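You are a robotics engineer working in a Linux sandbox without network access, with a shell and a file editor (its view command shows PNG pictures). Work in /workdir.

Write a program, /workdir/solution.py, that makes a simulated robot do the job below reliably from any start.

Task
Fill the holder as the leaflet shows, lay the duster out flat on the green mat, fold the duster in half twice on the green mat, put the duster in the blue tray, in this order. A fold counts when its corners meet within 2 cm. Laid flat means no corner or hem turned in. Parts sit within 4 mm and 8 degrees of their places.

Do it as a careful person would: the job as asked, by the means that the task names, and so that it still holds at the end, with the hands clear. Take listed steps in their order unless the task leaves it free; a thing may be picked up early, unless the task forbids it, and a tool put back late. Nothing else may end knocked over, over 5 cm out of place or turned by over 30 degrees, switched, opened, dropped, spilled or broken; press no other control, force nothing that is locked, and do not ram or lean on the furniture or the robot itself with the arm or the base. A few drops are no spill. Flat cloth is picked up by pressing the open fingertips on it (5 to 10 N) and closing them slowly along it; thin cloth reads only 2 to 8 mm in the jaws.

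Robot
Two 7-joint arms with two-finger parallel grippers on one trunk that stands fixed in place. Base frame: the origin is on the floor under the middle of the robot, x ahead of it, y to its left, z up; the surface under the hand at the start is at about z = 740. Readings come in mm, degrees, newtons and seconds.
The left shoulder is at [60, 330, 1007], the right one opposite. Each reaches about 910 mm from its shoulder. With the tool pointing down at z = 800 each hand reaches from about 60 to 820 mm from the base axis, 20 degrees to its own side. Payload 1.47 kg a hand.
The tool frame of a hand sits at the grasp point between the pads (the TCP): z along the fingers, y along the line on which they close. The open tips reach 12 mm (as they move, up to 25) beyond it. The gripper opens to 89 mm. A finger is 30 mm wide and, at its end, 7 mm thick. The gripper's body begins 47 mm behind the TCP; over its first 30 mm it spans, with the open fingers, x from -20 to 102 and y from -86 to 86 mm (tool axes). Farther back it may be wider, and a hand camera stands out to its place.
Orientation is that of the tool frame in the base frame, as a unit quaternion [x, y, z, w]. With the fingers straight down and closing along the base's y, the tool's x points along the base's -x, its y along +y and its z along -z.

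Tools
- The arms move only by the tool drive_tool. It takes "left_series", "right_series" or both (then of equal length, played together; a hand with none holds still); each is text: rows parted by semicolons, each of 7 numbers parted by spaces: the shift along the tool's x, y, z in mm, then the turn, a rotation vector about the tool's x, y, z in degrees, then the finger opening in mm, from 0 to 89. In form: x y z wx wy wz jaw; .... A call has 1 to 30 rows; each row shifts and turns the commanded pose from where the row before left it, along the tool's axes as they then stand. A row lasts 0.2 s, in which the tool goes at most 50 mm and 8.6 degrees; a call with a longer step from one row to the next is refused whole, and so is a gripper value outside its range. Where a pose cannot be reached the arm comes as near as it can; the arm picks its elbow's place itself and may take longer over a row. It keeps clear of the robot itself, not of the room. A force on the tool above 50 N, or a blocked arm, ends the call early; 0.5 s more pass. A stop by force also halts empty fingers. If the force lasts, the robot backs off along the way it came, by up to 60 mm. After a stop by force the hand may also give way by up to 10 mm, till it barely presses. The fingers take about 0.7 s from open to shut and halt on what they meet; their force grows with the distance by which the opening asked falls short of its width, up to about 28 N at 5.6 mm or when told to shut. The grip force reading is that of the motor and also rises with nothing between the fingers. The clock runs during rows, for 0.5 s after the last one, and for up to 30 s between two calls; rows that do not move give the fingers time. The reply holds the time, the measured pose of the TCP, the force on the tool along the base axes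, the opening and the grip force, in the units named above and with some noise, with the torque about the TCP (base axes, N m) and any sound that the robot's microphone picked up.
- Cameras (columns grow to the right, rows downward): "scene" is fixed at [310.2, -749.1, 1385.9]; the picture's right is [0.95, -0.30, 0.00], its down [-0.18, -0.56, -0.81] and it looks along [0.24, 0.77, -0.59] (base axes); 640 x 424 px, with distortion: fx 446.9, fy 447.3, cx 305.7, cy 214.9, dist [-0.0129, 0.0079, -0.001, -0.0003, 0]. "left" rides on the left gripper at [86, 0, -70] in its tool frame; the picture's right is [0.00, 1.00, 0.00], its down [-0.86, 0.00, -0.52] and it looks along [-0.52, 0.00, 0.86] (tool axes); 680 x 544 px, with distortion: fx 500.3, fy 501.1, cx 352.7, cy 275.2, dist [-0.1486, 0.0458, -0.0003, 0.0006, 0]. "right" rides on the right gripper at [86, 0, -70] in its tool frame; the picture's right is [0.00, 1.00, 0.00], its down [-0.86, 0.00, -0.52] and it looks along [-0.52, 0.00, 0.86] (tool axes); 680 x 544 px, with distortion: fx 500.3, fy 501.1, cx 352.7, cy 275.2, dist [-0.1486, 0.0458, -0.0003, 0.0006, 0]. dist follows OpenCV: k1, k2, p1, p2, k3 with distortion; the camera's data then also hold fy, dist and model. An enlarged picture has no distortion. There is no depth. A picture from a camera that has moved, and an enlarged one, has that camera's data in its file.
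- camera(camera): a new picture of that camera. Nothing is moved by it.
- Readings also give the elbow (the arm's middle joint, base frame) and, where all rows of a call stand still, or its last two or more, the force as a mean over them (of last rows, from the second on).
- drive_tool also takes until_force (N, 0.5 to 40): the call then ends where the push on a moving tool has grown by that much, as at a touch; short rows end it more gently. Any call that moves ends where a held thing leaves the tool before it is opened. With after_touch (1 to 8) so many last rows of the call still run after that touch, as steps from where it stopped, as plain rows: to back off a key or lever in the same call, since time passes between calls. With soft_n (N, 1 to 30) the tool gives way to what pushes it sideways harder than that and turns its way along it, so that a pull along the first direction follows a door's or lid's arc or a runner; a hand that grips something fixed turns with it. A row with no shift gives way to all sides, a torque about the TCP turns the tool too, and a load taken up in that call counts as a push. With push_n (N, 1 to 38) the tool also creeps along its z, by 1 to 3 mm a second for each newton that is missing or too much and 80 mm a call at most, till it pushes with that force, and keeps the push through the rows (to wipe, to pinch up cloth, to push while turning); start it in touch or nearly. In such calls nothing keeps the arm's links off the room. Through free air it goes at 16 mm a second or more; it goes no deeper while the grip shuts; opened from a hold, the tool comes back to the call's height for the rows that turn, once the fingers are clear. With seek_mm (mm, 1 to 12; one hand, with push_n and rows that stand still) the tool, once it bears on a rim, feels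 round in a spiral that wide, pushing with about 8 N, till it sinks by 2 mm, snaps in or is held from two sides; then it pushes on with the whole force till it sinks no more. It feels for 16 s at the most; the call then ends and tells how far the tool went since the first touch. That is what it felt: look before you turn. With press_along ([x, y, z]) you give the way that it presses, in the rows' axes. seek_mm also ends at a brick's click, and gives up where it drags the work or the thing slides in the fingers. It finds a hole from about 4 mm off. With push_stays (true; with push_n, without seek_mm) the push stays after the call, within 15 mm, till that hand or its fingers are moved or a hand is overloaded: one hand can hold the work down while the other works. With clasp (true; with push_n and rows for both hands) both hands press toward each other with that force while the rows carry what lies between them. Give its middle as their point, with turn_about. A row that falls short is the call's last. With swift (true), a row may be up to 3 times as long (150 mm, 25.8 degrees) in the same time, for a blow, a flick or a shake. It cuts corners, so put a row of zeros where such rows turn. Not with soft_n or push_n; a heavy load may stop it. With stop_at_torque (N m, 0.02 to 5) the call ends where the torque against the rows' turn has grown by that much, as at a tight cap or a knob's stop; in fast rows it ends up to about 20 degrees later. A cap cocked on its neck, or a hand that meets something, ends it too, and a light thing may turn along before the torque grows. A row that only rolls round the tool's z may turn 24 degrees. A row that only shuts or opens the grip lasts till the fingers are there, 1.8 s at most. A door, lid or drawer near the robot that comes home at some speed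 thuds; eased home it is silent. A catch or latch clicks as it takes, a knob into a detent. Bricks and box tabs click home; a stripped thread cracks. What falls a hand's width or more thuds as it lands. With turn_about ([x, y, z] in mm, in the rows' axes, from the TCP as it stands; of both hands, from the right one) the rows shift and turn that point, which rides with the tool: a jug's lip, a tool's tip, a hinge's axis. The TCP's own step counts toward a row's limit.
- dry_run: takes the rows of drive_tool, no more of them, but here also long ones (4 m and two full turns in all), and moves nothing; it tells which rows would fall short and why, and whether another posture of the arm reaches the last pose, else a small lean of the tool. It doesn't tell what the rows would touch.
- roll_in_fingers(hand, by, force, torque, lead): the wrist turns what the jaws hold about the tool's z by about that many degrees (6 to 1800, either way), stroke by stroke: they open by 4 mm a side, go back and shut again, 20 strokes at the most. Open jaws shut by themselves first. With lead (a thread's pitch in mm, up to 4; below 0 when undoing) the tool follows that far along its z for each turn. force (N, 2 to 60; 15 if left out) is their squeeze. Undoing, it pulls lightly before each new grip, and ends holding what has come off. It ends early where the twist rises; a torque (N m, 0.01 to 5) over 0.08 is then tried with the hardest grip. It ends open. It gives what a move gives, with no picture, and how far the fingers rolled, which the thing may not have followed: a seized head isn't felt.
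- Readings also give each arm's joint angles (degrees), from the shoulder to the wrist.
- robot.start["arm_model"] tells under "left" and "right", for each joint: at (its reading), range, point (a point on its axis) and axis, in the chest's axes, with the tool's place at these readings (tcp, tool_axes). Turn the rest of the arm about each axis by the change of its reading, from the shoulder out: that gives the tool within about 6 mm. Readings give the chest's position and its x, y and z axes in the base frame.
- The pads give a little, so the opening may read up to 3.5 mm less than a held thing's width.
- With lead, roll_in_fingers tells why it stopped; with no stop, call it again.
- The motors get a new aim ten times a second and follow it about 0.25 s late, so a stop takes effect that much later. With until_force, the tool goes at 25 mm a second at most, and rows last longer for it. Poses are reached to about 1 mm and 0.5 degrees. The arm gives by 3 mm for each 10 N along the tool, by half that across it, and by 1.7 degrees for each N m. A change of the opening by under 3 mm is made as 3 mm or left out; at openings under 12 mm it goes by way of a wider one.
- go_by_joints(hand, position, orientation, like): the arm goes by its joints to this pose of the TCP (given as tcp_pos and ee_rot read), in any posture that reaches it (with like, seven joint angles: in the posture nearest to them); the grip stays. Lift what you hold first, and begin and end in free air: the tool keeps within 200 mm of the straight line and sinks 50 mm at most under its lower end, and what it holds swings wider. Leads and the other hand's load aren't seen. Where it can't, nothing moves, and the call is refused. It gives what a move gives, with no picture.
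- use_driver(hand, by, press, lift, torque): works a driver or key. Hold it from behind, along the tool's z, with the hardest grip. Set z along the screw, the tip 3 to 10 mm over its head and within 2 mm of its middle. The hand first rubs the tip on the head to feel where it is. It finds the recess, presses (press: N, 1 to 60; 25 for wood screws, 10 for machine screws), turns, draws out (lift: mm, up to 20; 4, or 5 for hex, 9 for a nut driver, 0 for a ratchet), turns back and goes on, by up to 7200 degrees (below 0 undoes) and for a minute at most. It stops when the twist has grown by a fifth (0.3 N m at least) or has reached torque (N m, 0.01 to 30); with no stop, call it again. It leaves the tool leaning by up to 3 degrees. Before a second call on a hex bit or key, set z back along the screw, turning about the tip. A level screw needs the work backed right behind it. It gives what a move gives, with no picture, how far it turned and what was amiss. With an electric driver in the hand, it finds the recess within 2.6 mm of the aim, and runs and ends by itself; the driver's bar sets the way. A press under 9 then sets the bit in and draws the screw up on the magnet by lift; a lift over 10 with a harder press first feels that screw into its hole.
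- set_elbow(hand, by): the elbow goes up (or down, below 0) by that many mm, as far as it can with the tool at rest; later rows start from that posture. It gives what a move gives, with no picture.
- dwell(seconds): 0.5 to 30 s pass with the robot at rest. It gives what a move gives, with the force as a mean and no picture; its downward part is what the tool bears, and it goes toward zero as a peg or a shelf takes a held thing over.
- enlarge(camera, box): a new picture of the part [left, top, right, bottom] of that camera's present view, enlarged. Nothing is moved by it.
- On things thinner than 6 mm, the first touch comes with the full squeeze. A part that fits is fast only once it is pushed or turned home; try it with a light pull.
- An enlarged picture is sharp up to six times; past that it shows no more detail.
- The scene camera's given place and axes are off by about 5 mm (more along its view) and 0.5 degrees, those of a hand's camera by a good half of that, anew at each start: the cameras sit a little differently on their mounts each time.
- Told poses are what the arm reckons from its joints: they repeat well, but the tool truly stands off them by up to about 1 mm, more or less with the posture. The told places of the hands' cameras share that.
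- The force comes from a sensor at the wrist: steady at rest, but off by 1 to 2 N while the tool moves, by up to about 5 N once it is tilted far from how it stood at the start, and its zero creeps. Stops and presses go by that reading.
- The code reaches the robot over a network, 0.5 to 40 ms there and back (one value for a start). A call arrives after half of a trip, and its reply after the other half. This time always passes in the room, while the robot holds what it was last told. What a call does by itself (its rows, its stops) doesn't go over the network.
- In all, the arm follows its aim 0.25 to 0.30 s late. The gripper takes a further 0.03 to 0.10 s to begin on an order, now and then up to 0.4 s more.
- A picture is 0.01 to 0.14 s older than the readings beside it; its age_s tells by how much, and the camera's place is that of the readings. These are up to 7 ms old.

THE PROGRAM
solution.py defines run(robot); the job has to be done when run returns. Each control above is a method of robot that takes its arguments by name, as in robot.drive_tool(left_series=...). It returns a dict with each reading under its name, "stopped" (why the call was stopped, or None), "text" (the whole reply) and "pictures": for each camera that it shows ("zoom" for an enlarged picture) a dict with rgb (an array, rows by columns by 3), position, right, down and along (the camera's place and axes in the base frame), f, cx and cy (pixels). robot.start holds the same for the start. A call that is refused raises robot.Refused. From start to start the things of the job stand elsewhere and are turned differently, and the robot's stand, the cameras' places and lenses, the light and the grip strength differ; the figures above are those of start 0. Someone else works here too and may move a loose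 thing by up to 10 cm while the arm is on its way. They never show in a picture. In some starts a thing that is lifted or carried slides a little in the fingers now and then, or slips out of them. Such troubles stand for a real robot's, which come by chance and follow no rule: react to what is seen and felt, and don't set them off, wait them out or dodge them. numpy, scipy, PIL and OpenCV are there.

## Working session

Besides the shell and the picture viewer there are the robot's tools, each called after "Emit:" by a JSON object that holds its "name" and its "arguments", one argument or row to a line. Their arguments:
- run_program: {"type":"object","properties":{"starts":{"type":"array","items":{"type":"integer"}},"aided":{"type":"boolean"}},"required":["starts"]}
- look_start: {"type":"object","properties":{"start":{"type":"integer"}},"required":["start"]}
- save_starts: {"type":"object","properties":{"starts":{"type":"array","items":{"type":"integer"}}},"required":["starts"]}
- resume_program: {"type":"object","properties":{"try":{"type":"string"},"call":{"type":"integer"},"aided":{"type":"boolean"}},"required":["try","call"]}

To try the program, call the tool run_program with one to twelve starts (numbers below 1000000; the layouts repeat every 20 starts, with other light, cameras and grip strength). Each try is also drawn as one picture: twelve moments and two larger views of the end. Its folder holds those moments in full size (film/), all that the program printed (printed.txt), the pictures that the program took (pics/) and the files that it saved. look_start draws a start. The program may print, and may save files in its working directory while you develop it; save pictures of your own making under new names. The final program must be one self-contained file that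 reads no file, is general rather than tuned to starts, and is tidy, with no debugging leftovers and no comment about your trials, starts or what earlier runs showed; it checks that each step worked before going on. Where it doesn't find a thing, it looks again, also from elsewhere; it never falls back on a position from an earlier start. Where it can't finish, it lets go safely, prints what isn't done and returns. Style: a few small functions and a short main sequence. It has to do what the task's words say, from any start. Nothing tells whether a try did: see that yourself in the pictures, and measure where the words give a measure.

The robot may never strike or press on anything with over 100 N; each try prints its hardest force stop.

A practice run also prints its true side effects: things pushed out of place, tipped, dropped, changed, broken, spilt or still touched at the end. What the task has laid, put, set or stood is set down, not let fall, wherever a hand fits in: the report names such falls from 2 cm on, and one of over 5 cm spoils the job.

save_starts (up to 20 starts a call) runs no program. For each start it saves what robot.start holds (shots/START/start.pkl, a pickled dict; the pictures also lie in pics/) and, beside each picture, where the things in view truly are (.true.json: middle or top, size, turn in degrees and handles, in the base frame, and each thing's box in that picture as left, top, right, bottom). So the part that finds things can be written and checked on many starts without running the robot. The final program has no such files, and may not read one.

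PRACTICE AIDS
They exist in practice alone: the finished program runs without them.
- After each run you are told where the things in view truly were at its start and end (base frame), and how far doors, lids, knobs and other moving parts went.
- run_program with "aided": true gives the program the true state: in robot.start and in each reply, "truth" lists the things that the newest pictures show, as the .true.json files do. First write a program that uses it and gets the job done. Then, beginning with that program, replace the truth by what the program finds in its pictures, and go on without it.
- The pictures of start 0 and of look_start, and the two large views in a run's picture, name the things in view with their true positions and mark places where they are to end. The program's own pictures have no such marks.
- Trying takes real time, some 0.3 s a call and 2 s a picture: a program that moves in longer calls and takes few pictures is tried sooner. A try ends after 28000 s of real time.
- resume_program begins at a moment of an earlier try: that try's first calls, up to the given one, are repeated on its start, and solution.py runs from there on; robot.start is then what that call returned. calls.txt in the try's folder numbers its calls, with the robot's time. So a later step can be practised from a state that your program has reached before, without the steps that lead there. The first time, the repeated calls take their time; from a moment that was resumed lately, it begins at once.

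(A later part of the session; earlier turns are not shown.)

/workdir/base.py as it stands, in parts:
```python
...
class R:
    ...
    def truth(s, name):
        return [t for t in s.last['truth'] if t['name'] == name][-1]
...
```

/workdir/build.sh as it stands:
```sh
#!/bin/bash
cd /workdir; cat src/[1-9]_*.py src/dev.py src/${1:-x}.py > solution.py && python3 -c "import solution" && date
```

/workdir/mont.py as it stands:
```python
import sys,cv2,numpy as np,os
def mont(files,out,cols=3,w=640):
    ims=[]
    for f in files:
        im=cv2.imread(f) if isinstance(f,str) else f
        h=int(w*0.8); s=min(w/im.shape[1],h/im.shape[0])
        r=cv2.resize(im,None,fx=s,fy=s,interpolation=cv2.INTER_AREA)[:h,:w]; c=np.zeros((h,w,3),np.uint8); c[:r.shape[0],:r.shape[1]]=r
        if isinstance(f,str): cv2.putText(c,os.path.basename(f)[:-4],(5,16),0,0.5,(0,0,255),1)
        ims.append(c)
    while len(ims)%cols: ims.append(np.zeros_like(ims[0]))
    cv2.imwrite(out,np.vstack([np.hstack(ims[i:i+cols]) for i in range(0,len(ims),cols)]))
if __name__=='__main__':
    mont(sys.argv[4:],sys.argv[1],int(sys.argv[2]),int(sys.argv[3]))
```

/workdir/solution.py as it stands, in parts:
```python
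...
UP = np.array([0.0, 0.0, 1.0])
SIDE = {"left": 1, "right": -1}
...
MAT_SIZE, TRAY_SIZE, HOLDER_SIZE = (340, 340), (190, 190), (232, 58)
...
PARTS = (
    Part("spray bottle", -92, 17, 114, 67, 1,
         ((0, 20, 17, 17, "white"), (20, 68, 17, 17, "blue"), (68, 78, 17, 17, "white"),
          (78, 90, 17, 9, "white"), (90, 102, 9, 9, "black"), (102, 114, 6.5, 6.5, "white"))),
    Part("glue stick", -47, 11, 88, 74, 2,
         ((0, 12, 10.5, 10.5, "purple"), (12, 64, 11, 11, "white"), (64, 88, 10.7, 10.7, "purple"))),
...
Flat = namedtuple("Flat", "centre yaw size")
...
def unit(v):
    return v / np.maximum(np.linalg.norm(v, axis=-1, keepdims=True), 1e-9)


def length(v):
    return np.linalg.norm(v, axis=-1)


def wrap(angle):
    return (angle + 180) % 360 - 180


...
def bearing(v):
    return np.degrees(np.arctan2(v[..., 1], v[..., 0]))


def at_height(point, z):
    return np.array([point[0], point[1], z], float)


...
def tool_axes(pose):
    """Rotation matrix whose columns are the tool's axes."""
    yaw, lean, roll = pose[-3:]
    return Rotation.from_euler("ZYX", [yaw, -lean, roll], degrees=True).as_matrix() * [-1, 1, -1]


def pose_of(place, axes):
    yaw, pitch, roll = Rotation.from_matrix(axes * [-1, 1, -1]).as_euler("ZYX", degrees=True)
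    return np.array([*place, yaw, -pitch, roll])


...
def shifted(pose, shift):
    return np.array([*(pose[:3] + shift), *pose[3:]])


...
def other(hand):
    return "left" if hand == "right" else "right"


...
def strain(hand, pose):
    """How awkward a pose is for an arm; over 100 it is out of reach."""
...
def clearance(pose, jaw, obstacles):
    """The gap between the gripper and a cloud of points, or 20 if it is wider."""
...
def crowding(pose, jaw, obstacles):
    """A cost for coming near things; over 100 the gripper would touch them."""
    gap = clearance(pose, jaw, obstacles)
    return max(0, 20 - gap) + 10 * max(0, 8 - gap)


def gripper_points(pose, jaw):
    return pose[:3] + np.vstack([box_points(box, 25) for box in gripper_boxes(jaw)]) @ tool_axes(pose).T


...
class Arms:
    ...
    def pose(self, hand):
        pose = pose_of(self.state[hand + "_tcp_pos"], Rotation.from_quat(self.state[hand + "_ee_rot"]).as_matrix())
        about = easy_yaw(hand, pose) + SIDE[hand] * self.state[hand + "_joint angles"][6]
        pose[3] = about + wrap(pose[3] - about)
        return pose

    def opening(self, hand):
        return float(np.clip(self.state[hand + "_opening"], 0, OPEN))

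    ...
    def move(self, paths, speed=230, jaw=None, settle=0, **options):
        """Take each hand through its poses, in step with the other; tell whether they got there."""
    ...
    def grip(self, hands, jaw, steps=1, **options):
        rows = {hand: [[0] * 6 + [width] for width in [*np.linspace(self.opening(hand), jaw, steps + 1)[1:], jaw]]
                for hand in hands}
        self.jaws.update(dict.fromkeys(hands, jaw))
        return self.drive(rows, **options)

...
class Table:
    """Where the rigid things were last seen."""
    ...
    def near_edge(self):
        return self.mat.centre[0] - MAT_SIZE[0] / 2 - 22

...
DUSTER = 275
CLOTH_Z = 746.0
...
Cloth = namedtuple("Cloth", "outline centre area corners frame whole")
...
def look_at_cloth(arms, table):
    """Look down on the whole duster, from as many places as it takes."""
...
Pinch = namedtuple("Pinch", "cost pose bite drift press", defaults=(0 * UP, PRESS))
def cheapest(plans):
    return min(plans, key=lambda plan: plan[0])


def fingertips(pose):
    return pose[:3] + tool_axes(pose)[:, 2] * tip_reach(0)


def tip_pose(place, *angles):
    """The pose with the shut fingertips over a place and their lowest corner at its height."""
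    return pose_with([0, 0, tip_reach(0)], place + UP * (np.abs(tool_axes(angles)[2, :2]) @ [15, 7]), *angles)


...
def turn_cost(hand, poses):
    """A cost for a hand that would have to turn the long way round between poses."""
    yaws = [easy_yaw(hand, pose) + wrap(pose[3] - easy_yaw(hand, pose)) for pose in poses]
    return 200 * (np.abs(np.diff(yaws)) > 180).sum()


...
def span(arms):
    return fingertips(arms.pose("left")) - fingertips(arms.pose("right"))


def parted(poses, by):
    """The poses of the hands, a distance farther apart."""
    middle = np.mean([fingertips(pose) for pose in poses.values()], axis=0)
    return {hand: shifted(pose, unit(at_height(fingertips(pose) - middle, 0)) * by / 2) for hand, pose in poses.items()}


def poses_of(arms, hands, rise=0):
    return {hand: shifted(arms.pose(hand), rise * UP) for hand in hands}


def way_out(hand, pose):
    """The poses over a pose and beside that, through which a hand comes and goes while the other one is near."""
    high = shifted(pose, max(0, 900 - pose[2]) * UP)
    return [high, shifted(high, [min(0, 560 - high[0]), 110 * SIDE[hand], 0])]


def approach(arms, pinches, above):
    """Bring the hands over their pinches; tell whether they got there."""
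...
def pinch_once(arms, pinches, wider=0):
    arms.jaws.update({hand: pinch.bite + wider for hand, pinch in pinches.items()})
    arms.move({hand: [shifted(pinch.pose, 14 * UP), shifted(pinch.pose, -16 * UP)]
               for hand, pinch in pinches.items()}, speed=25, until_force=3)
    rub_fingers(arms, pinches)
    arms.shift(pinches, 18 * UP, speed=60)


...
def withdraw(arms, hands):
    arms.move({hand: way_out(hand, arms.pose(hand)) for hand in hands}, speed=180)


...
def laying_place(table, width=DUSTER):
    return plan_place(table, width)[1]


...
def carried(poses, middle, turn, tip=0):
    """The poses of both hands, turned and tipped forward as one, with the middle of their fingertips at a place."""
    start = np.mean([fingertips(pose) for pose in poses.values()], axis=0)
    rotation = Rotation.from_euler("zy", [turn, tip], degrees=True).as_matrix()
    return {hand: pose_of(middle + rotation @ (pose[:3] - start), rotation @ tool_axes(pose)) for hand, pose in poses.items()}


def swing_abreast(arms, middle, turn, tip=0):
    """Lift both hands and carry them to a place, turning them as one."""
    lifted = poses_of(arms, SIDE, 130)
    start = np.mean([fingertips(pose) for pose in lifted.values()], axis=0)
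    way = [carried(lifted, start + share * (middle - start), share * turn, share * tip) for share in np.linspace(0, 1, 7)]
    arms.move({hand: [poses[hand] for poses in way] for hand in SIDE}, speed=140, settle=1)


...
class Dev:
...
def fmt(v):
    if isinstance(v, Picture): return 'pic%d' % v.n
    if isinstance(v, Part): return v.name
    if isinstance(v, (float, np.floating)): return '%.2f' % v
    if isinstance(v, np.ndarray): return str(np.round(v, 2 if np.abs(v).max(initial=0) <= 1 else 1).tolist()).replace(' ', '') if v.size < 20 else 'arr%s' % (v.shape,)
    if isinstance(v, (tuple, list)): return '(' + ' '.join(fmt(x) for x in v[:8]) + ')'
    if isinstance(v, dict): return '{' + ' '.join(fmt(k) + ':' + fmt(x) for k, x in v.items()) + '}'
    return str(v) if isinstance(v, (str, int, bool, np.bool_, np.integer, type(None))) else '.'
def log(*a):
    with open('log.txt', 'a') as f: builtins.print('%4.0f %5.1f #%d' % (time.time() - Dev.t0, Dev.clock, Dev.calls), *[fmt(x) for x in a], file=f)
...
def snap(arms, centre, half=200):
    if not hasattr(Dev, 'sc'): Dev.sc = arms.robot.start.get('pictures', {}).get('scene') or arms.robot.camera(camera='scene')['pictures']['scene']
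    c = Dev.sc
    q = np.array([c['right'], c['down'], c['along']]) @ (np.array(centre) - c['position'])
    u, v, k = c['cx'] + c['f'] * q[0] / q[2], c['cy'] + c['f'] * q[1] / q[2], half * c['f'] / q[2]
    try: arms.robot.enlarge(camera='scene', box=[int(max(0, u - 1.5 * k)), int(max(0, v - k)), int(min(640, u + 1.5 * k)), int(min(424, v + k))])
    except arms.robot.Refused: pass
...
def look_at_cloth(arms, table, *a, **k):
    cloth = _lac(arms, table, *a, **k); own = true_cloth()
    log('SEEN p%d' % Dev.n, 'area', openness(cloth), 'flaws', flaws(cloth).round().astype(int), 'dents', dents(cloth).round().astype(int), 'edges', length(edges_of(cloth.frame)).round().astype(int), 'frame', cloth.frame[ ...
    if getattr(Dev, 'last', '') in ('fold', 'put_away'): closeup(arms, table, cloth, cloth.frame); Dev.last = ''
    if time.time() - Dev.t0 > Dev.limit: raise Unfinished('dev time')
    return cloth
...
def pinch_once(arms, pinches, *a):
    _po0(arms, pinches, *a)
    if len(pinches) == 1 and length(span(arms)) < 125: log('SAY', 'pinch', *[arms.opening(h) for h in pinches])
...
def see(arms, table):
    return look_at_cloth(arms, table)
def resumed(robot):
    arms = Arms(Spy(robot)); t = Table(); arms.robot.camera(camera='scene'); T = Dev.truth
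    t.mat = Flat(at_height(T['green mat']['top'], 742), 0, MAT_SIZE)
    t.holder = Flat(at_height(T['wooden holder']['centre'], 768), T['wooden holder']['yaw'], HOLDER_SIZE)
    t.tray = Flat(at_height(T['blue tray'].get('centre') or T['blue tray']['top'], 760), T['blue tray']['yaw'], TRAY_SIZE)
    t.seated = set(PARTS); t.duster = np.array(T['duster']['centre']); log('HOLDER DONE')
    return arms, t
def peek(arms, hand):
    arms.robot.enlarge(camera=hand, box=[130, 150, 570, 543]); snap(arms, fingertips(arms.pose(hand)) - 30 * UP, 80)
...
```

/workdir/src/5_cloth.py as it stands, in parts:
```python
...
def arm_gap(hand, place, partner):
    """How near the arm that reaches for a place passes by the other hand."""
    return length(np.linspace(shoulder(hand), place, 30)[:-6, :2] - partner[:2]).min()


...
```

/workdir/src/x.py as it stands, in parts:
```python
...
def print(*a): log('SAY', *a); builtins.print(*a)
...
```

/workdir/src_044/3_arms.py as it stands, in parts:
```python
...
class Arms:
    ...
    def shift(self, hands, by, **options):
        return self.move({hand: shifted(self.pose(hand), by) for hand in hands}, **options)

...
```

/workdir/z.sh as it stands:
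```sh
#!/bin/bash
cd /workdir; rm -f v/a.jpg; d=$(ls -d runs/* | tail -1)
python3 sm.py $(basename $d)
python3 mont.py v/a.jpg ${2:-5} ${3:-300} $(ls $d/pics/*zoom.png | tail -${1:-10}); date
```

```bash
cd /workdir; cat > src/r.py <<'E'
P = dict(depth=24, lean=24, H=130)
def cs(arms, tag, at=None, half=70):
    c = np.mean([fingertips(arms.pose(h)) for h in SIDE], axis=0) if at is None else at
    snap(arms, c - min(half * 0.6, c[2] - 760) * UP, half)
    log('SAY', tag, c.round().astype(int), (np.array(Dev.truth['duster']['own_corners']) - c).round().astype(int), [arms.opening(h) for h in SIDE], int(length(span(arms))))
def leaned(pose, toward, angle):
    rotation = Rotation.from_rotvec(np.cross(UP, toward) * angle, degrees=True).as_matrix()
    return tip_pose(at_height(fingertips(pose), CLOTH_Z), *pose_of(UP, rotation @ tool_axes(pose))[3:])
def plan_turn(table, cloth, near, goal):
    far, obstacles = other(near), table.obstacles()
    tips = dict(zip((near, far), cloth.frame[[2, 3] if near == 'left' else [1, 0]]))
    line = unit(tips['left'] - tips['right']); along = np.cross(line, UP)
    turn = wrap(-bearing(along))
    pinches, holds = {}, {}
    for hand in tips:
        inward = unit(along - SIDE[hand] * line)
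        pinches[hand] = Pinch(0, tip_pose(tips[hand] + (P['depth'] - 15) * inward, bearing(inward) + 180, 0, 0), 2 * P['depth'] + 12)
        holds[hand] = leaned(pinches[hand].pose, SIDE[hand] * line, P['lean'])
    aside = leaned(pinches[far].pose, SIDE[far] * line, 40)
    poses = {near: [pinches[near].pose, holds[near]], far: [pinches[far].pose, aside]}
    ends = carried(holds, goal, turn)
    cost = sum(max(strain(h, p) + crowding(p, w, obstacles) for p, w in zip(poses[h] + [ends[h]], (60, 0, 30))) + turn_cost(h, [holds[h], ends[h]]) for h in SIDE)
    log('SAY', near, cost, clearance(aside, 0, gripper_points(pinches[near].pose, 60)), clearance(holds['left'], 30, gripper_points(holds['right'], 30)))
    return cost, pinches, aside, holds, turn
def turn_under(arms, table, cloth):
    place = np.array([table.mat.centre[0] - 78, laying_place(table, DUSTER / 2)[1], CLOTH_Z])
    goal = place - [DUSTER / 4 - 6, 0, 0]
    cost, pinches, aside, holds, turn = cheapest(plan_turn(table, cloth, near, goal) for near in SIDE)
    near, far = pinches
    if not approach(arms, {far: pinches[far]}, 30): return
    pinch_once(arms, {far: pinches[far]}); peek(arms, far)
    arms.move({far: aside})
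    arms.jaws[near] = pinches[near].bite
    over = shifted(pinches[near].pose, 16 * UP)
    if not arms.move({near: [*way_out(near, shifted(over, [-40, 0, 0]))[::-1], over]}): return
    pinch_once(arms, {near: pinches[near]}); peek(arms, near)
    arms.move({h: shifted(p, 20 * UP) for h, p in holds.items()})
    cs(arms, 'pinched')
    table.duster, brink, tip = place, goal[0] - table.near_edge(), 0
    swing_abreast(arms, goal + [-brink - 45, 0, DUSTER + 25], turn, tip)
    cs(arms, 'hang', half=200)
    def go(*way):
        way = [carried(holds, goal + [x, 0, z], turn) for x, z in way]
        arms.move({h: [p[h] for p in way] for h in SIDE}, speed=90, settle=1)
    go((-brink - 45, DUSTER - 50), (-brink, DUSTER - 50), (60, 190), (180, P['H']))
    cs(arms, 'trailed', half=160); [arms.robot.enlarge(camera=h, box=[0, 0, 679, 543]) for h in SIDE]
    go((100, 85))
    cs(arms, 'back', half=110); [arms.robot.enlarge(camera=h, box=[0, 0, 679, 543]) for h in SIDE]
    own = np.array(Dev.truth['duster']['own_corners']); low = own[np.argsort(own[:, 2])[:2]].mean(axis=0)
    goal[:2] = (low + [6, -SIDE[near] * (6 + length(span(arms)) / 2), 0])[:2]
    go((30, 35), (0, 4))
    cs(arms, 'end')
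    arms.grip(SIDE, 40, steps=4)
    cs(arms, 'opened')
    arms.move(parted(poses_of(arms, SIDE, 25), 20), speed=50)
    withdraw(arms, SIDE)
def run(robot):
    arms, table = resumed(robot)
    try:
        cloth = look_at_cloth(arms, table)
        turn_under(arms, table, cloth); Dev.last = 'fold'; log('ACT', 'fold_second', None); cloth = see(arms, table)
    except Exception:
        import traceback; log(traceback.format_exc()[-600:])
    log('DONE')
E
./build.sh r; cat > t22.py <<'E'
from solution import *
import solution as S
S.log=lambda *a: builtins.print(*[fmt(x) for x in a])
t=Table(); t.mat=Flat(np.array([497,-48,742.]),0,MAT_SIZE); t.tray=Flat(np.array([574,-299,760.]),5,TRAY_SIZE); t.holder=Flat(np.array([716,-7,768.]),-84,HOLDER_SIZE); t.seated=set(PARTS)
fr=np.array([[484,123,746],[346,127,746],[348,-156,746],[487,-153,746.]])
c=Cloth(None,fr.mean(0),0,[],fr,True)
for n in SIDE: r=plan_turn(t,c,n,np.array([357,-20,746.])); builtins.print(r[1:])
E
python3 t22.py
```

```text
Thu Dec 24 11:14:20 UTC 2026
SAY left 35.67 19.58 20.00
({'left': Pinch(cost=0, pose=array([ 354.2, -149.5,  770.3,  226.2,    0. ,    0. ]), bite=60, drift=array([0., 0., 0.]), press=6.5), 'right': Pinch(cost=0, pose=array([ 480.5, -146.8,  770.3,  316.2,    0. ,    0. ]), bite=60, drift=array([0., 0., 0.]), press=6.5)}, array([ 496.1, -146.4,  774.6,  -51.3,  -27. ,  -30.7]), {'left': array([ 344.4, -149.7,  774.5, -131.2,  -16.7,   17.5]), 'right': array([ 490.4, -146.6,  774.5,  -46.4,  -16.7,  -17.5])}, np.float64(-91.23640760285615))
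SAY right 35.72 18.62 20.00
({'right': Pinch(cost=0, pose=array([352.2, 120.5, 770.3, 133.3,   0. ,   0. ]), bite=60, drift=array([0., 0., 0.]), press=6.5), 'left': Pinch(cost=0, pose=array([477.5, 116.8, 770.3,  43.3,   0. ,   0. ]), bite=60, drift=array([0., 0., 0.]), press=6.5)}, array([493. , 116.4, 774.6,  50.9, -27. ,  30.7]), {'right': array([342.3, 120.7, 774.5, 130.8, -16.7, -17.5]), 'left': array([487.3, 116.5, 774.5,  45.9, -16.7,  17.5])}, np.float64(91.66028236898279))
```

Emit:
{"name": "resume_program", "arguments": {
  "try": "044_start123",
  "call": 190,
  "aided": true
}}

```text
start 123: the program ran to its end; ended at 462 s after 41 calls; force stops 0; side effects: none; picture: runs/054_start123/film.png
truly, at the start (base frame, mm): wooden holder middle [716.0, -7.0, 753.0], turned -84.0 degrees; spray bottle middle [468.0, 69.0, 799.0], turned -14.0 degrees; glue stick middle [553.0, -24.0, 786.0], turned -6.0 degrees; grease pot middle [505.0, -101.0, 766.0], turned -39.0 degrees; oil bottle middle [363.0, 134.0, 790.0], turned -144.0 degrees; nozzle tube middle [641.0, 97.0, 774.0], turned -147.0 degrees; duster middle [498.0, 218.0, 758.0], its own corners [[581.0, 281.0, 741.0], [567.0, 190.0, 757.0], [416.0, 181.0, 742.0], [417.0, 275.0, 745.0]], 25% lying open; green mat top [497.0, -48.0, 742.0], turned -90.0 degrees; blue tray top [574.0, -269.0, 745.0], turned -175.0 degrees; blue tray middle [574.0, -269.0, 752.0], turned -175.0 degrees
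truly, at the end (base frame, mm): wooden holder middle [717.0, -7.0, 753.0], turned -84.0 degrees; spray bottle middle [707.0, 85.0, 806.0], turned 35.0 degrees; glue stick middle [712.0, 40.0, 793.0], turned -36.0 degrees; grease pot middle [716.0, -10.0, 773.0], turned -59.0 degrees; oil bottle middle [722.0, -64.0, 798.0], turned -154.0 degrees; nozzle tube middle [728.0, -103.0, 781.0], turned -86.0 degrees; duster middle [453.0, 31.0, 750.0], its own corners [[386.0, -9.0, 745.0], [425.0, -13.0, 746.0], [367.0, 23.0, 743.0], [411.0, -84.0, 743.0]], 32% lying open; green mat top [497.0, -48.0, 742.0], turned -90.0 degrees; blue tray top [574.0, -269.0, 745.0], turned -175.0 degrees
```

```bash
cd /workdir; ./z.sh 15 5 320
```

```text
== 054_start123 pokes 0 seats 0 ups 0 stops 0 notes 0; end 259s
50 !SAY left 95.40 19.27 20.00
!SAY right 36.12 18.98 20.00
!SAY pinched [415,119,772] [[-53,-10,6],[-55,-10,19],[-69,-260,-18],[-70,-256,-29]] (2.90 1.60) 124
!SAY hang [260,-13,1046] [[12,-52,6],[30,-52,-21],[49,40,-270],[1,-64,-233]] (2.90 1.60) 124
!SAY trailed [537,-12,877] [[11,-51,5],[23,-47,-33],[-169,35,-134],[-130,-71,-134]] (2.90 1.60) 123
!SAY back [456,-14,831] [[12,-52,6],[43,-44,-28],[-88,37,-88],[-50,-69,-88]] (2.90 1.60) 125
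!SAY end [393,39,750] [[11,-53,5],[37,-47,-4],[-25,-15,-7],[17,-123,-7]] (2.90 1.60) 127
!SAY opened [393,39,750] [[-1,-42,11],[33,-50,-4],[-26,-15,-7],[18,-123,-7]] (40.00 40.30) 127
>fold_second 31 #40 p2 d[8,13,62,34] e[151,196,157,192] GAP 116 [[-44,107,0],[-25,75,2],[14,71,3]]
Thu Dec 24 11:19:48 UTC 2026
```

View /workdir/v/a.jpg

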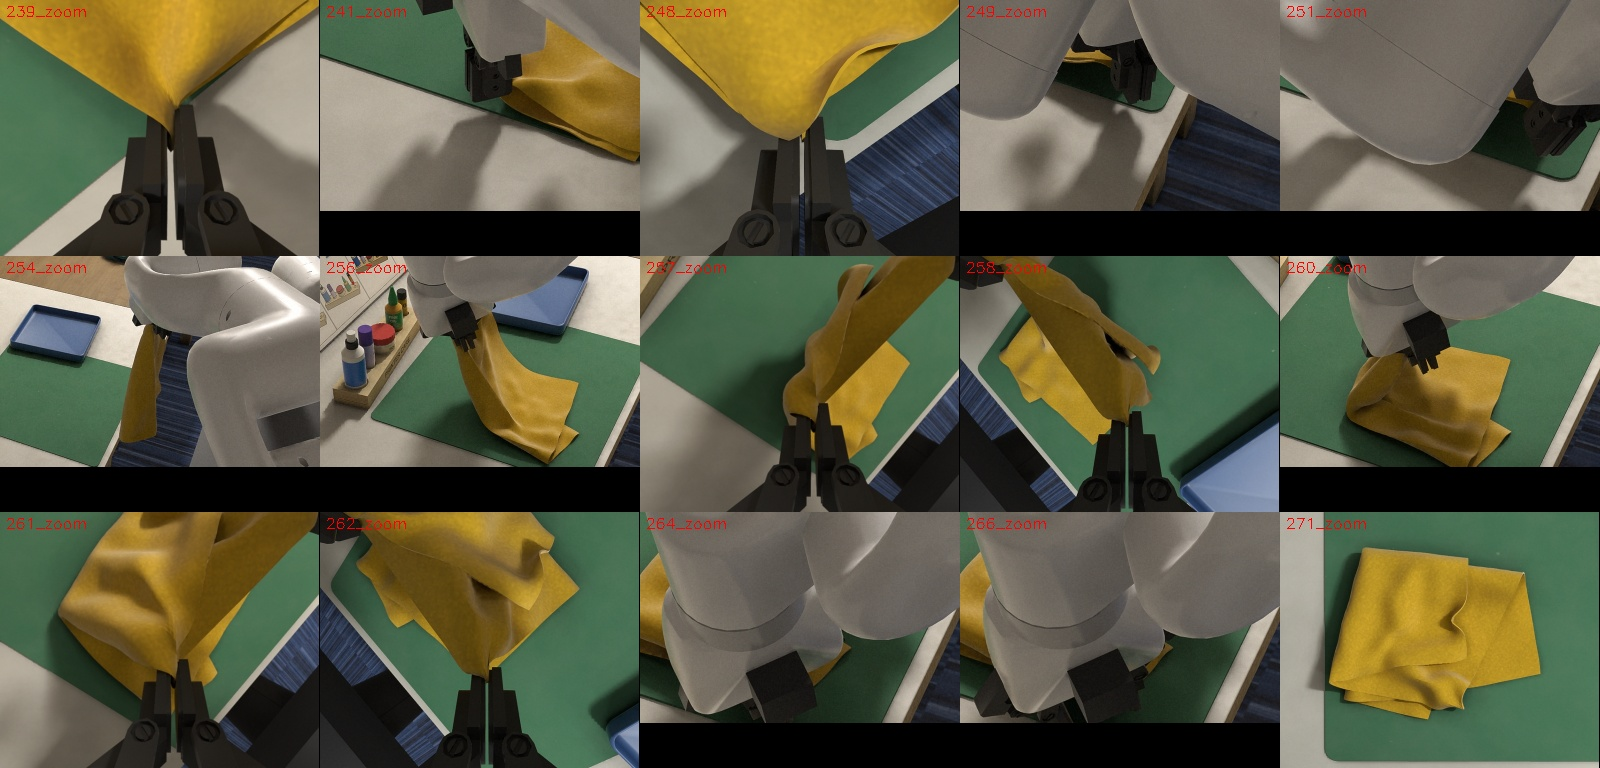

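```bash
cd /workdir; for r in 046 047 048 049 050; do echo == $r; grep -hE "SAY|TRUE" runs/${r}_*/log.txt | cut -c1-170; done; grep -E "mv" runs/050*/log.txt | sed -n '20,40p' | cut -c1-110; python3 mont.py v/a.jpg 3 520 $(ls runs/050*/pics/*zoom.png | tail -6)
```

```text
== 046
 643 396.9 #4 TRUE  [[351,123,743],[345,113,746],[351,-155,754],[349,-151,743]] open 0.50 top 761.00 sides [12,268,12,274]
 643 396.9 #4 SAY cost (92.86 69.23) {right:[475.0,-146.9,773.3,181.1,15.0,0.0] left:[359.8,-149.0,773.3,1.1,15.0,0.0]}
 674 411.5 #12 SAY pinched [[347,119,743],[341,108,746],[345,-132,757],[349,-151,743]] (2.40 0.00)
 684 413.5 #14 SAY mid [[347,119,743],[341,108,746],[344,-38,828],[349,-151,743]] (2.40 0.00)
 699 416.9 #16 SAY end [[349,126,742],[345,124,743],[342,101,750],[318,-90,752]] (2.40 0.00)
 706 418.3 #18 SAY opened [[349,126,742],[346,124,743],[345,102,755],[330,-108,748]] (32.30 32.00)
 712 419.7 #20 SAY brushed [[349,127,742],[345,125,743],[349,130,750],[330,-108,748]] (32.30 32.00)
 726 429.9 #24 TRUE  [[349,127,742],[345,125,743],[349,130,750],[330,-108,748]] open 0.35 top 773.00 sides [5,9,239,236]
== 047
   4 396.9 #4 TRUE  [[351,123,743],[345,113,746],[351,-155,754],[349,-151,743]] open 0.50 top 761.00 sides [12,268,12,274]
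  24 407.6 #11 SAY T 2 26 8 12 0 1 6.50 w 1.90 [[-1,-16,3],[-28,-13,-54]]
  40 416.2 #17 TRUE  [[336,70,743],[331,60,746],[341,-162,749],[346,-204,743]] open 0.50 top 772.00 sides [12,222,43,274]
  52 426.3 #24 SAY T 3 26 8 0 0 1 6.50 w 0.00 
  63 435.1 #30 TRUE  [[336,70,743],[331,60,746],[341,-162,749],[346,-204,743]] open 0.50 top 772.00 sides [12,222,43,274]
  91 448.6 #37 SAY T 1 34 6 12 45 1 6.50 w 2.90 [[5,-7,-3],[-29,-19,-54]]
 116 459.8 #43 TRUE  [[302,99,733],[310,78,742],[327,-132,748],[335,-173,743]] open 0.50 top 772.00 sides [24,211,42,274]
 154 471.3 #50 SAY T 0 34 6 0 45 1 6.50 w 2.90 
 181 480.5 #56 TRUE  [[331,139,741],[343,121,746],[336,-95,748],[341,-135,743]] open 0.49 top 772.00 sides [22,216,41,274]
 198 491.1 #63 SAY T 2 26 8 22 0 1 6.50 w 0.00 [[6,-18,-48],[-30,-14,-53]]
 216 500.2 #69 TRUE  [[308,79,739],[322,62,745],[335,-154,750],[346,-193,745]] open 0.50 top 769.00 sides [23,216,41,275]
 229 510.5 #76 SAY T 3 26 8 12 0 1 6.50 w 0.00 
 241 519.4 #82 TRUE  [[308,79,739],[322,62,745],[335,-154,750],[346,-193,745]] open 0.50 top 769.00 sides [23,216,41,275]
 276 535.0 #89 SAY T 1 34 6 22 45 1 6.50 w 2.90 [[2,-3,-1],[-2,-4,5]]
 296 548.4 #95 TRUE  [[306,81,739],[312,70,744],[333,-149,750],[346,-187,745]] open 0.49 top 769.00 sides [13,220,40,271]
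 321 561.4 #102 SAY T 0 26 8 0 90 1 6.50 w 2.40 
 338 570.9 #108 TRUE  [[317,91,742],[323,78,746],[332,-143,750],[341,-182,745]] open 0.50 top 770.00 sides [15,221,40,274]
 359 581.6 #115 SAY T 2 26 8 6 0 1 6.50 w 1.90 [[0,-10,4],[14,-23,-3]]
 377 590.2 #121 TRUE  [[309,37,740],[315,24,745],[322,-205,746],[333,-232,749]] open 0.50 top 759.00 sides [15,229,29,270]
 409 604.0 #128 SAY T 1 34 6 6 45 1 6.50 w 2.90 [[1,-3,-1],[3,-6,6]]
 437 615.2 #134 TRUE  [[295,48,716],[295,43,721],[311,-196,746],[326,-217,749]] open 0.50 top 758.00 sides [7,241,26,269]
 474 630.3 #141 SAY T 2 26 8 12 90 1 6.50 w 2.90 [[-12,-3,11],[7,-5,23]]
 497 640.7 #147 TRUE  [[298,41,709],[296,37,715],[310,-205,755],[316,-221,745]] open 0.49 top 758.00 sides [7,246,20,265]
 524 652.4 #154 SAY T 1 26 8 12 0 1 6.50 w 1.60 [[0,-1,-6],[-18,7,-94]]
 548 661.7 #160 TRUE  [[314,69,675],[300,61,689],[289,-188,723],[298,-197,722]] open 0.40 top 757.00 sides [21,252,13,271]
== 048
   6 396.9 #4 TRUE  [[351,123,743],[345,113,746],[351,-155,754],[349,-151,743]] open 0.50 top 761.00 sides [12,268,12,274]
  58 422.1 #12 SAY T 2 22 14 0 -45 0 6.50 w 2.90 [[4,3,0],[7,7,25]]
  72 430.1 #17 TRUE  [[350,121,743],[344,111,746],[348,-151,763],[343,-149,743]] open 0.49 top 763.00 sides [12,263,21,270]
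  99 441.2 #25 SAY T 1 26 8 4 0 1 6.50 w 2.40 [[-1,-10,7],[-12,1,-3]]
 114 450.2 #31 TRUE  [[352,122,743],[342,115,752],[348,-151,762],[342,-149,743]] open 0.49 top 762.00 sides [15,266,20,271]
 144 465.4 #39 SAY T 3 22 14 0 -45 0 6.50 w 1.90 
 162 473.5 #44 TRUE  [[355,116,743],[347,109,752],[356,-161,759],[349,-159,743]] open 0.49 top 760.00 sides [14,270,18,275]
 192 485.1 #52 SAY T 0 34 6 4 45 1 6.50 w 2.90 
 207 494.2 #58 TRUE  [[353,116,743],[347,109,753],[356,-161,759],[349,-159,743]] open 0.49 top 760.00 sides [14,270,18,275]
 236 505.0 #66 SAY T 2 26 8 4 0 1 6.50 w 2.40 [[0,-17,7],[-29,-12,-54]]
 256 513.4 #72 TRUE  [[351,108,743],[339,92,751],[351,-177,750],[347,-159,743]] open 0.49 top 759.00 sides [22,269,20,267]
 276 524.7 #80 SAY T 1 26 14 0 -45 0 6.50 w 1.90 [[1,0,-9],[8,9,18]]
 302 533.6 #85 TRUE  [[354,102,743],[340,96,764],[351,-174,752],[347,-159,743]] open 0.48 top 764.00 sides [26,270,18,261]
 339 545.8 #93 SAY T 2 34 6 4 45 1 6.50 w 1.90 [[-7,5,15],[-13,-17,-43]]
 361 554.9 #99 TRUE  [[354,102,743],[339,96,764],[352,-173,752],[350,-160,749]] open 0.48 top 764.00 sides [26,270,13,262]
 390 567.2 #107 SAY T 1 26 8 4 90 1 6.50 w 4.00 [[-5,-1,-2],[-2,-1,26]]
 408 576.9 #113 TRUE  [[331,103,743],[321,90,761],[350,-171,752],[349,-158,749]] open 0.49 top 761.00 sides [24,263,13,262]
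== 049
   4 396.9 #4 TRUE  [[351,123,743],[345,113,746],[351,-155,754],[349,-151,743]] open 0.50 top 761.00 sides [12,268,12,274]
   4 396.9 #4 SAY cost (1426 1008 1426 1009 1420 1421 1009 1010) (-15 -15 -13 -14 -14 -15 -13 -15)
   7 398.5 #6 TRUE  [[351,123,743],[345,113,746],[351,-155,754],[349,-151,743]] open 0.50 top 761.00 sides [12,268,12,274]
== 050
   5 396.9 #4 TRUE  [[351,123,743],[345,113,746],[351,-155,754],[349,-151,743]] open 0.50 top 761.00 sides [12,268,12,274]
   5 396.9 #4 SAY cost (1408 2008 408 1009 1200 2201 11 1011) (-16 -16 -13 -14 -14 -16 -13 -16)
  97 428.3 #15 SAY pinch 3.20
  99 428.3 #17 SAY pinched [[350,119,743],[344,108,746],[357,-146,772],[358,-146,758]] (3.20 3.20)
 110 430.6 #19 SAY mid [[350,119,743],[345,109,746],[353,-49,848],[357,-48,834]] (2.90 3.20)
 124 433.1 #21 SAY end [[350,120,743],[345,115,743],[351,102,774],[355,101,759]] (3.20 3.20)
 131 434.7 #23 SAY opened [[350,120,743],[345,115,744],[352,119,783],[356,101,762]] (19.50 20.30)
 137 436.1 #25 SAY brushed [[350,119,743],[345,114,745],[358,162,745],[353,143,763]] (19.50 20.30)
 148 446.2 #29 TRUE  [[350,119,743],[345,114,745],[356,162,741],[354,146,759]] open 0.27 top 764.00 sides [7,49,24,32]
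 123 433.1 #20   mv r [468.3,102.7,782.8,-133.1,9.9,-9.9] F [-1.8,1.2,1.0] w 3.20 q [19,50,35,82,-18,66,8]
 130 434.7 #22   mv l [347.4,98.0,782.1,46.7,8.6,-8.5] F [0.1,0.5,0.7] w 19.50 q [106,1,-67,156,-27,16,-70]
 130 434.7 #22   mv r [468.1,102.4,782.2,-133.2,9.9,-9.9] F [0.2,0.4,0.3] w 20.30 q [19,50,35,82,-18,65,8]
 136 436.1 #24   mv l [346.7,127.9,784.6,46.7,8.5,-8.5] F [0.2,0.4,0.5] w 19.50 q [103,-8,-72,158,-46,20,-60]
 136 436.1 #24   mv r [468.4,132.6,784.6,-133.2,10.0,-9.9] F [0.0,0.5,0.5] w 20.30 q [23,54,34,74,-18,69,10]
 140 438.2 #26   mv l [346.2,237.8,900.0,46.7,8.5,-8.5] F [0.3,0.2,0.8] w 19.50 q [72,-57,-49,161,-54,64,-73]
 140 438.2 #26   mv r [467.8,21.5,899.4,-133.2,9.9,-9.9] F [0.4,0.0,0.5] w 20.30 q [4,32,41,93,-11,74,2]
 144 443.2 #27   mv l [429.4,400.1,1061.0,180.0,-15.1,-0.1] F [0.0,0.1,0.8] w 88.30 q [39,-44,-38,134,-29,69,1
 146 446.2 #28   mv l [429.3,399.8,1060.0,179.9,-15.1,-0.1] F [0.2,0.1,0.7] w 88.30 q [39,-44,-38,134,-29,69,1
 146 446.2 #28   mv r [321.1,-16.0,1105.5,-179.9,-31.0,0.0] F [0.3,0.0,0.5] w 88.80 q [-4,-47,48,128,15,62,36]
```

View /workdir/v/a.jpg

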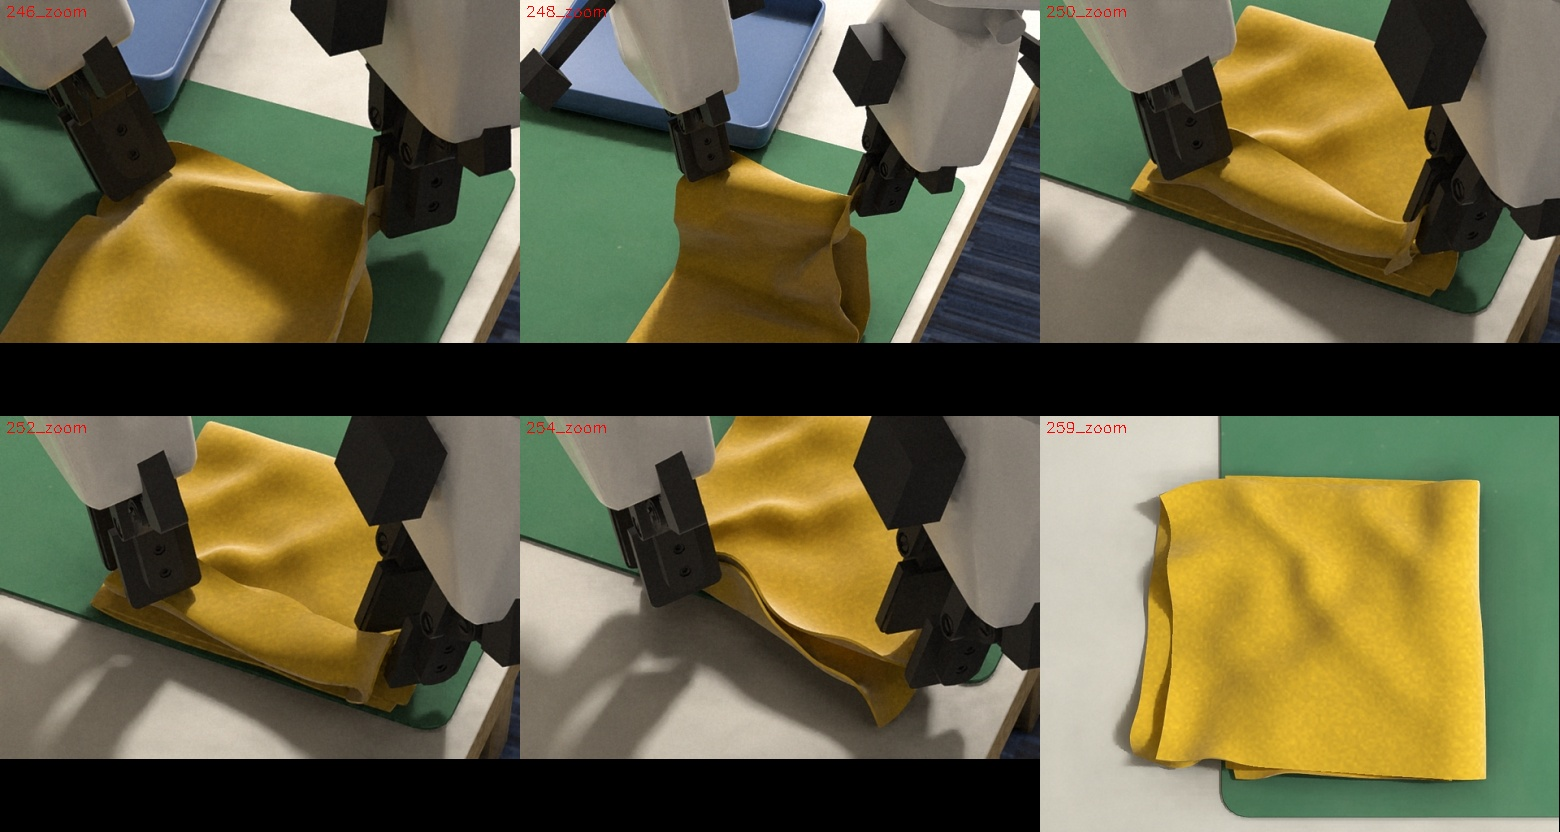

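```bash
cd /workdir; cp src/r.py src/r_trail.py; cat > src/r.py <<'E'
RNG = np.random.default_rng()
P = dict(d=30, out=6, peak=85, z=9, brush=30, bz=2, depth=26, tip=0, short=(67, 54), pat=1)
def cs(arms, tag, at=None, half=70):
    c = np.mean([fingertips(arms.pose(h)) for h in SIDE], axis=0) if at is None else at
    snap(arms, c, half)
    log('SAY', tag, np.array(Dev.truth['duster']['own_corners']).astype(int), [arms.opening(h) for h in SIDE])
def leaned(pose, place, lean):
    rotation = Rotation.from_rotvec(np.cross(UP, lean), degrees=True).as_matrix()
    return tip_pose(place, *pose_of(place, rotation @ tool_axes(pose))[3:])
def plan_turn(table, cloth, side, near):
    far, obstacles = other(near), table.obstacles()
    starts, ends = (cloth.frame[[2, 3]], cloth.frame[[1, 0]])[::side]
    onward, line = unit((ends - starts).sum(axis=0)), unit(starts[1] - starts[0])
    slant, inward, bite = unit(onward + line), unit(onward - line), P['d'] + P['out']
    pinches = {near: Pinch(0, tip_pose(starts[0] + (P['depth'] - 15) * slant, bearing(slant), 0, 0), 2 * P['depth'] + 12),
               far: Pinch(0, tip_pose(starts[1] + (P['d'] - bite / 2) * inward, bearing(slant) + 180, 0, 0), bite, bite / 2 * inward)}
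    goals = ends - np.outer(P['short'], onward) - np.outer([-2, 21], unit(ends[1] - ends[0]))
    cost, paths = 0, {}
    for (hand, pinch), goal, lean in zip(pinches.items(), goals, (-12, 14)):
        start = fingertips(pinch.pose) + pinch.drift
        paths[hand] = [leaned(pinch.pose, start + k * (goal - start) + up * UP, lean * line + P['tip'] * k * onward)
                       for k, up in ((0.12, 0.45 * P['peak']), (0.45, P['peak']), (0.65, P['peak']), (0.92, 0.45 * P['peak']), (1, P['z']))]
        cost += max(strain(hand, p) + crowding(p, w, obstacles) for p, w in [(pinch.pose, pinch.bite)] + [(p, 20) for p in paths[hand]])
        cost += turn_cost(hand, [pinch.pose, *paths[hand]])
    gap = min(arm_gap(far, b, a) for a, b in (starts, goals))
    log('SAY', side, near, cost, gap, min(clearance(a, 20, gripper_points(b, 20)) for a, b in zip(*paths.values())))
    return cost + max(0, 120 - gap) / 2 - 20 * side, pinches, paths, onward, line
def turn_over(arms, table, cloth):
    cost, pinches, paths, onward, line = cheapest(plan_turn(table, cloth, *how) for how in product(P['sides'], SIDE))
    near, far = pinches
    if not approach(arms, {far: pinches[far]}, 30): return
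    pinch_once(arms, {far: pinches[far]})
    arms.move({far: leaned(arms.pose(far), fingertips(arms.pose(far)) - 16 * UP, 30 * line)})
    arms.jaws[near] = pinches[near].bite
    over = shifted(pinches[near].pose, 16 * UP)
    if not arms.move({near: [*way_out(near, shifted(over, [-25, 0, 0]))[::-1], over]}): return
    pinch_once(arms, {near: pinches[near]})
    cs(arms, 'pinched')
    arms.move(paths, speed=90)
    cs(arms, 'end')
    arms.grip(SIDE, 20, steps=3)
    cs(arms, 'opened')
    arms.shift(SIDE, onward * P['brush'] + P['bz'] * UP, speed=50)
    cs(arms, 'brushed')
    withdraw(arms, SIDE)
def run(robot):
    arms, table = resumed(robot)
    P['tip'] = int(RNG.choice([0, 35])); P['sides'] = [int(RNG.choice([1, -1]))]; log('SAY', str(P['tip']), str(P['sides']))
    try:
        cloth = look_at_cloth(arms, table)
        turn_over(arms, table, cloth); Dev.last = 'fold'; log('ACT', 'fold_second', None); cloth = see(arms, table)
    except Exception:
        import traceback; log(traceback.format_exc()[-600:])
    log('DONE')
E
./build.sh r
```

```text
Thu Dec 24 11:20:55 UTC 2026
```

Emit:
{"name": "resume_program", "arguments": {
  "try": "044_start123",
  "call": 190,
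  "aided": true
}}

```text
start 123: the program ran to its end; ended at 450 s after 27 calls; force stops 0; side effects: none; picture: runs/055_start123/film.png
truly, at the start (base frame, mm): wooden holder middle [716.0, -7.0, 753.0], turned -84.0 degrees; spray bottle middle [468.0, 69.0, 799.0], turned -14.0 degrees; glue stick middle [553.0, -24.0, 786.0], turned -6.0 degrees; grease pot middle [505.0, -101.0, 766.0], turned -39.0 degrees; oil bottle middle [363.0, 134.0, 790.0], turned -144.0 degrees; nozzle tube middle [641.0, 97.0, 774.0], turned -147.0 degrees; duster middle [498.0, 218.0, 758.0], its own corners [[581.0, 281.0, 741.0], [567.0, 190.0, 757.0], [416.0, 181.0, 742.0], [417.0, 275.0, 745.0]], 25% lying open; green mat top [497.0, -48.0, 742.0], turned -90.0 degrees; blue tray top [574.0, -269.0, 745.0], turned -175.0 degrees; blue tray middle [574.0, -269.0, 752.0], turned -175.0 degrees
truly, at the end (base frame, mm): wooden holder middle [717.0, -7.0, 753.0], turned -84.0 degrees; spray bottle middle [707.0, 85.0, 806.0], turned 35.0 degrees; glue stick middle [712.0, 40.0, 793.0], turned -36.0 degrees; grease pot middle [716.0, -10.0, 773.0], turned -59.0 degrees; oil bottle middle [722.0, -64.0, 798.0], turned -154.0 degrees; duster middle [409.0, 48.0, 748.0], its own corners [[345.0, 113.0, 743.0], [341.0, 108.0, 745.0], [345.0, 122.0, 752.0], [350.0, 88.0, 775.0]], 25% lying open; green mat top [497.0, -48.0, 742.0], turned -90.0 degrees; blue tray top [574.0, -269.0, 745.0], turned -175.0 degrees
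```

Emit:
{"name": "resume_program", "arguments": {
  "try": "044_start123",
  "call": 190,
  "aided": true
}}

```text
start 123: the program ran to its end; ended at 423 s after 15 calls; force stops 0; side effects: none; picture: runs/056_start123/film.png
truly, at the start (base frame, mm): wooden holder middle [716.0, -7.0, 753.0], turned -84.0 degrees; spray bottle middle [468.0, 69.0, 799.0], turned -14.0 degrees; glue stick middle [553.0, -24.0, 786.0], turned -6.0 degrees; grease pot middle [505.0, -101.0, 766.0], turned -39.0 degrees; oil bottle middle [363.0, 134.0, 790.0], turned -144.0 degrees; nozzle tube middle [641.0, 97.0, 774.0], turned -147.0 degrees; duster middle [498.0, 218.0, 758.0], its own corners [[581.0, 281.0, 741.0], [567.0, 190.0, 757.0], [416.0, 181.0, 742.0], [417.0, 275.0, 745.0]], 25% lying open; green mat top [497.0, -48.0, 742.0], turned -90.0 degrees; blue tray top [574.0, -269.0, 745.0], turned -175.0 degrees; blue tray middle [574.0, -269.0, 752.0], turned -175.0 degrees
truly, at the end (base frame, mm): wooden holder middle [717.0, -7.0, 753.0], turned -84.0 degrees; spray bottle middle [707.0, 85.0, 806.0], turned 35.0 degrees; glue stick middle [712.0, 40.0, 793.0], turned -36.0 degrees; grease pot middle [716.0, -10.0, 773.0], turned -59.0 degrees; oil bottle middle [722.0, -64.0, 798.0], turned -154.0 degrees; duster middle [413.0, -15.0, 746.0], its own corners [[353.0, 123.0, 743.0], [350.0, 113.0, 747.0], [351.0, -152.0, 754.0], [349.0, -149.0, 743.0]], 51% lying open; green mat top [497.0, -48.0, 742.0], turned -90.0 degrees; blue tray top [574.0, -269.0, 745.0], turned -175.0 degrees
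```

```bash
cd /workdir; python3 sm.py 055_start123;  python3 sm.py 056_start123; python3 mont.py v/a.jpg 5 320 $(ls runs/055*/pics/*zoom.png | tail -5) $(ls runs/056*/pics/*zoom.png | tail -5)
```

```text
== 055_start123 pokes 0 seats 0 ups 0 stops 0 notes 0; end 164s
!SAY 35 [1]
50 !SAY 1 left 171.22 49.86 20.00
!SAY 1 right 430.01 71.74 20.00
P4.50 !SAY pinched [[345,112,743],[340,102,746],[353,-153,774],[353,-150,759]] (4.50 2.90)
!NOTE right: the arm is stretched; short by 17.0 mm and 2.0 degrees) !SAY end [[345,112,743],[341,105,747],[343,62,780],[348,55,767]] (2.40 3.20)
!SAY opened [[345,112,743],[341,105,746],[352,117,774],[350,53,766]] (19.50 20.00)
!NOTE right: the arm is stretched; short by 9.0 mm and 0.0 degrees) !SAY brushed [[345,113,743],[341,108,744],[353,122,757],[345,76,766]] (19.50 20.00)
>fold_second 25 #26 p2 d[2,5,3,2] e[139,148,136,138] GAP 41 [[-4,-5,2],[0,9,9],[5,-25,32]]
== 056_start123 pokes 0 seats 0 ups 0 stops 0 notes 0; end 48s
!SAY 0 [-1]
50 !SAY -1 left 423.45 66.50 20.00
!SAY -1 right 8.25 57.33 20.00
!NOTE right: the arm would meet the other arm; short by 45.0 mm and 0.0 degrees) >fold_second 49 #14 p2 d[5,6,5,3] e[134,281,138,275] GAP 275 [[-4,-272,0],[-3,-10,4],[-2,-275,11]]
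```

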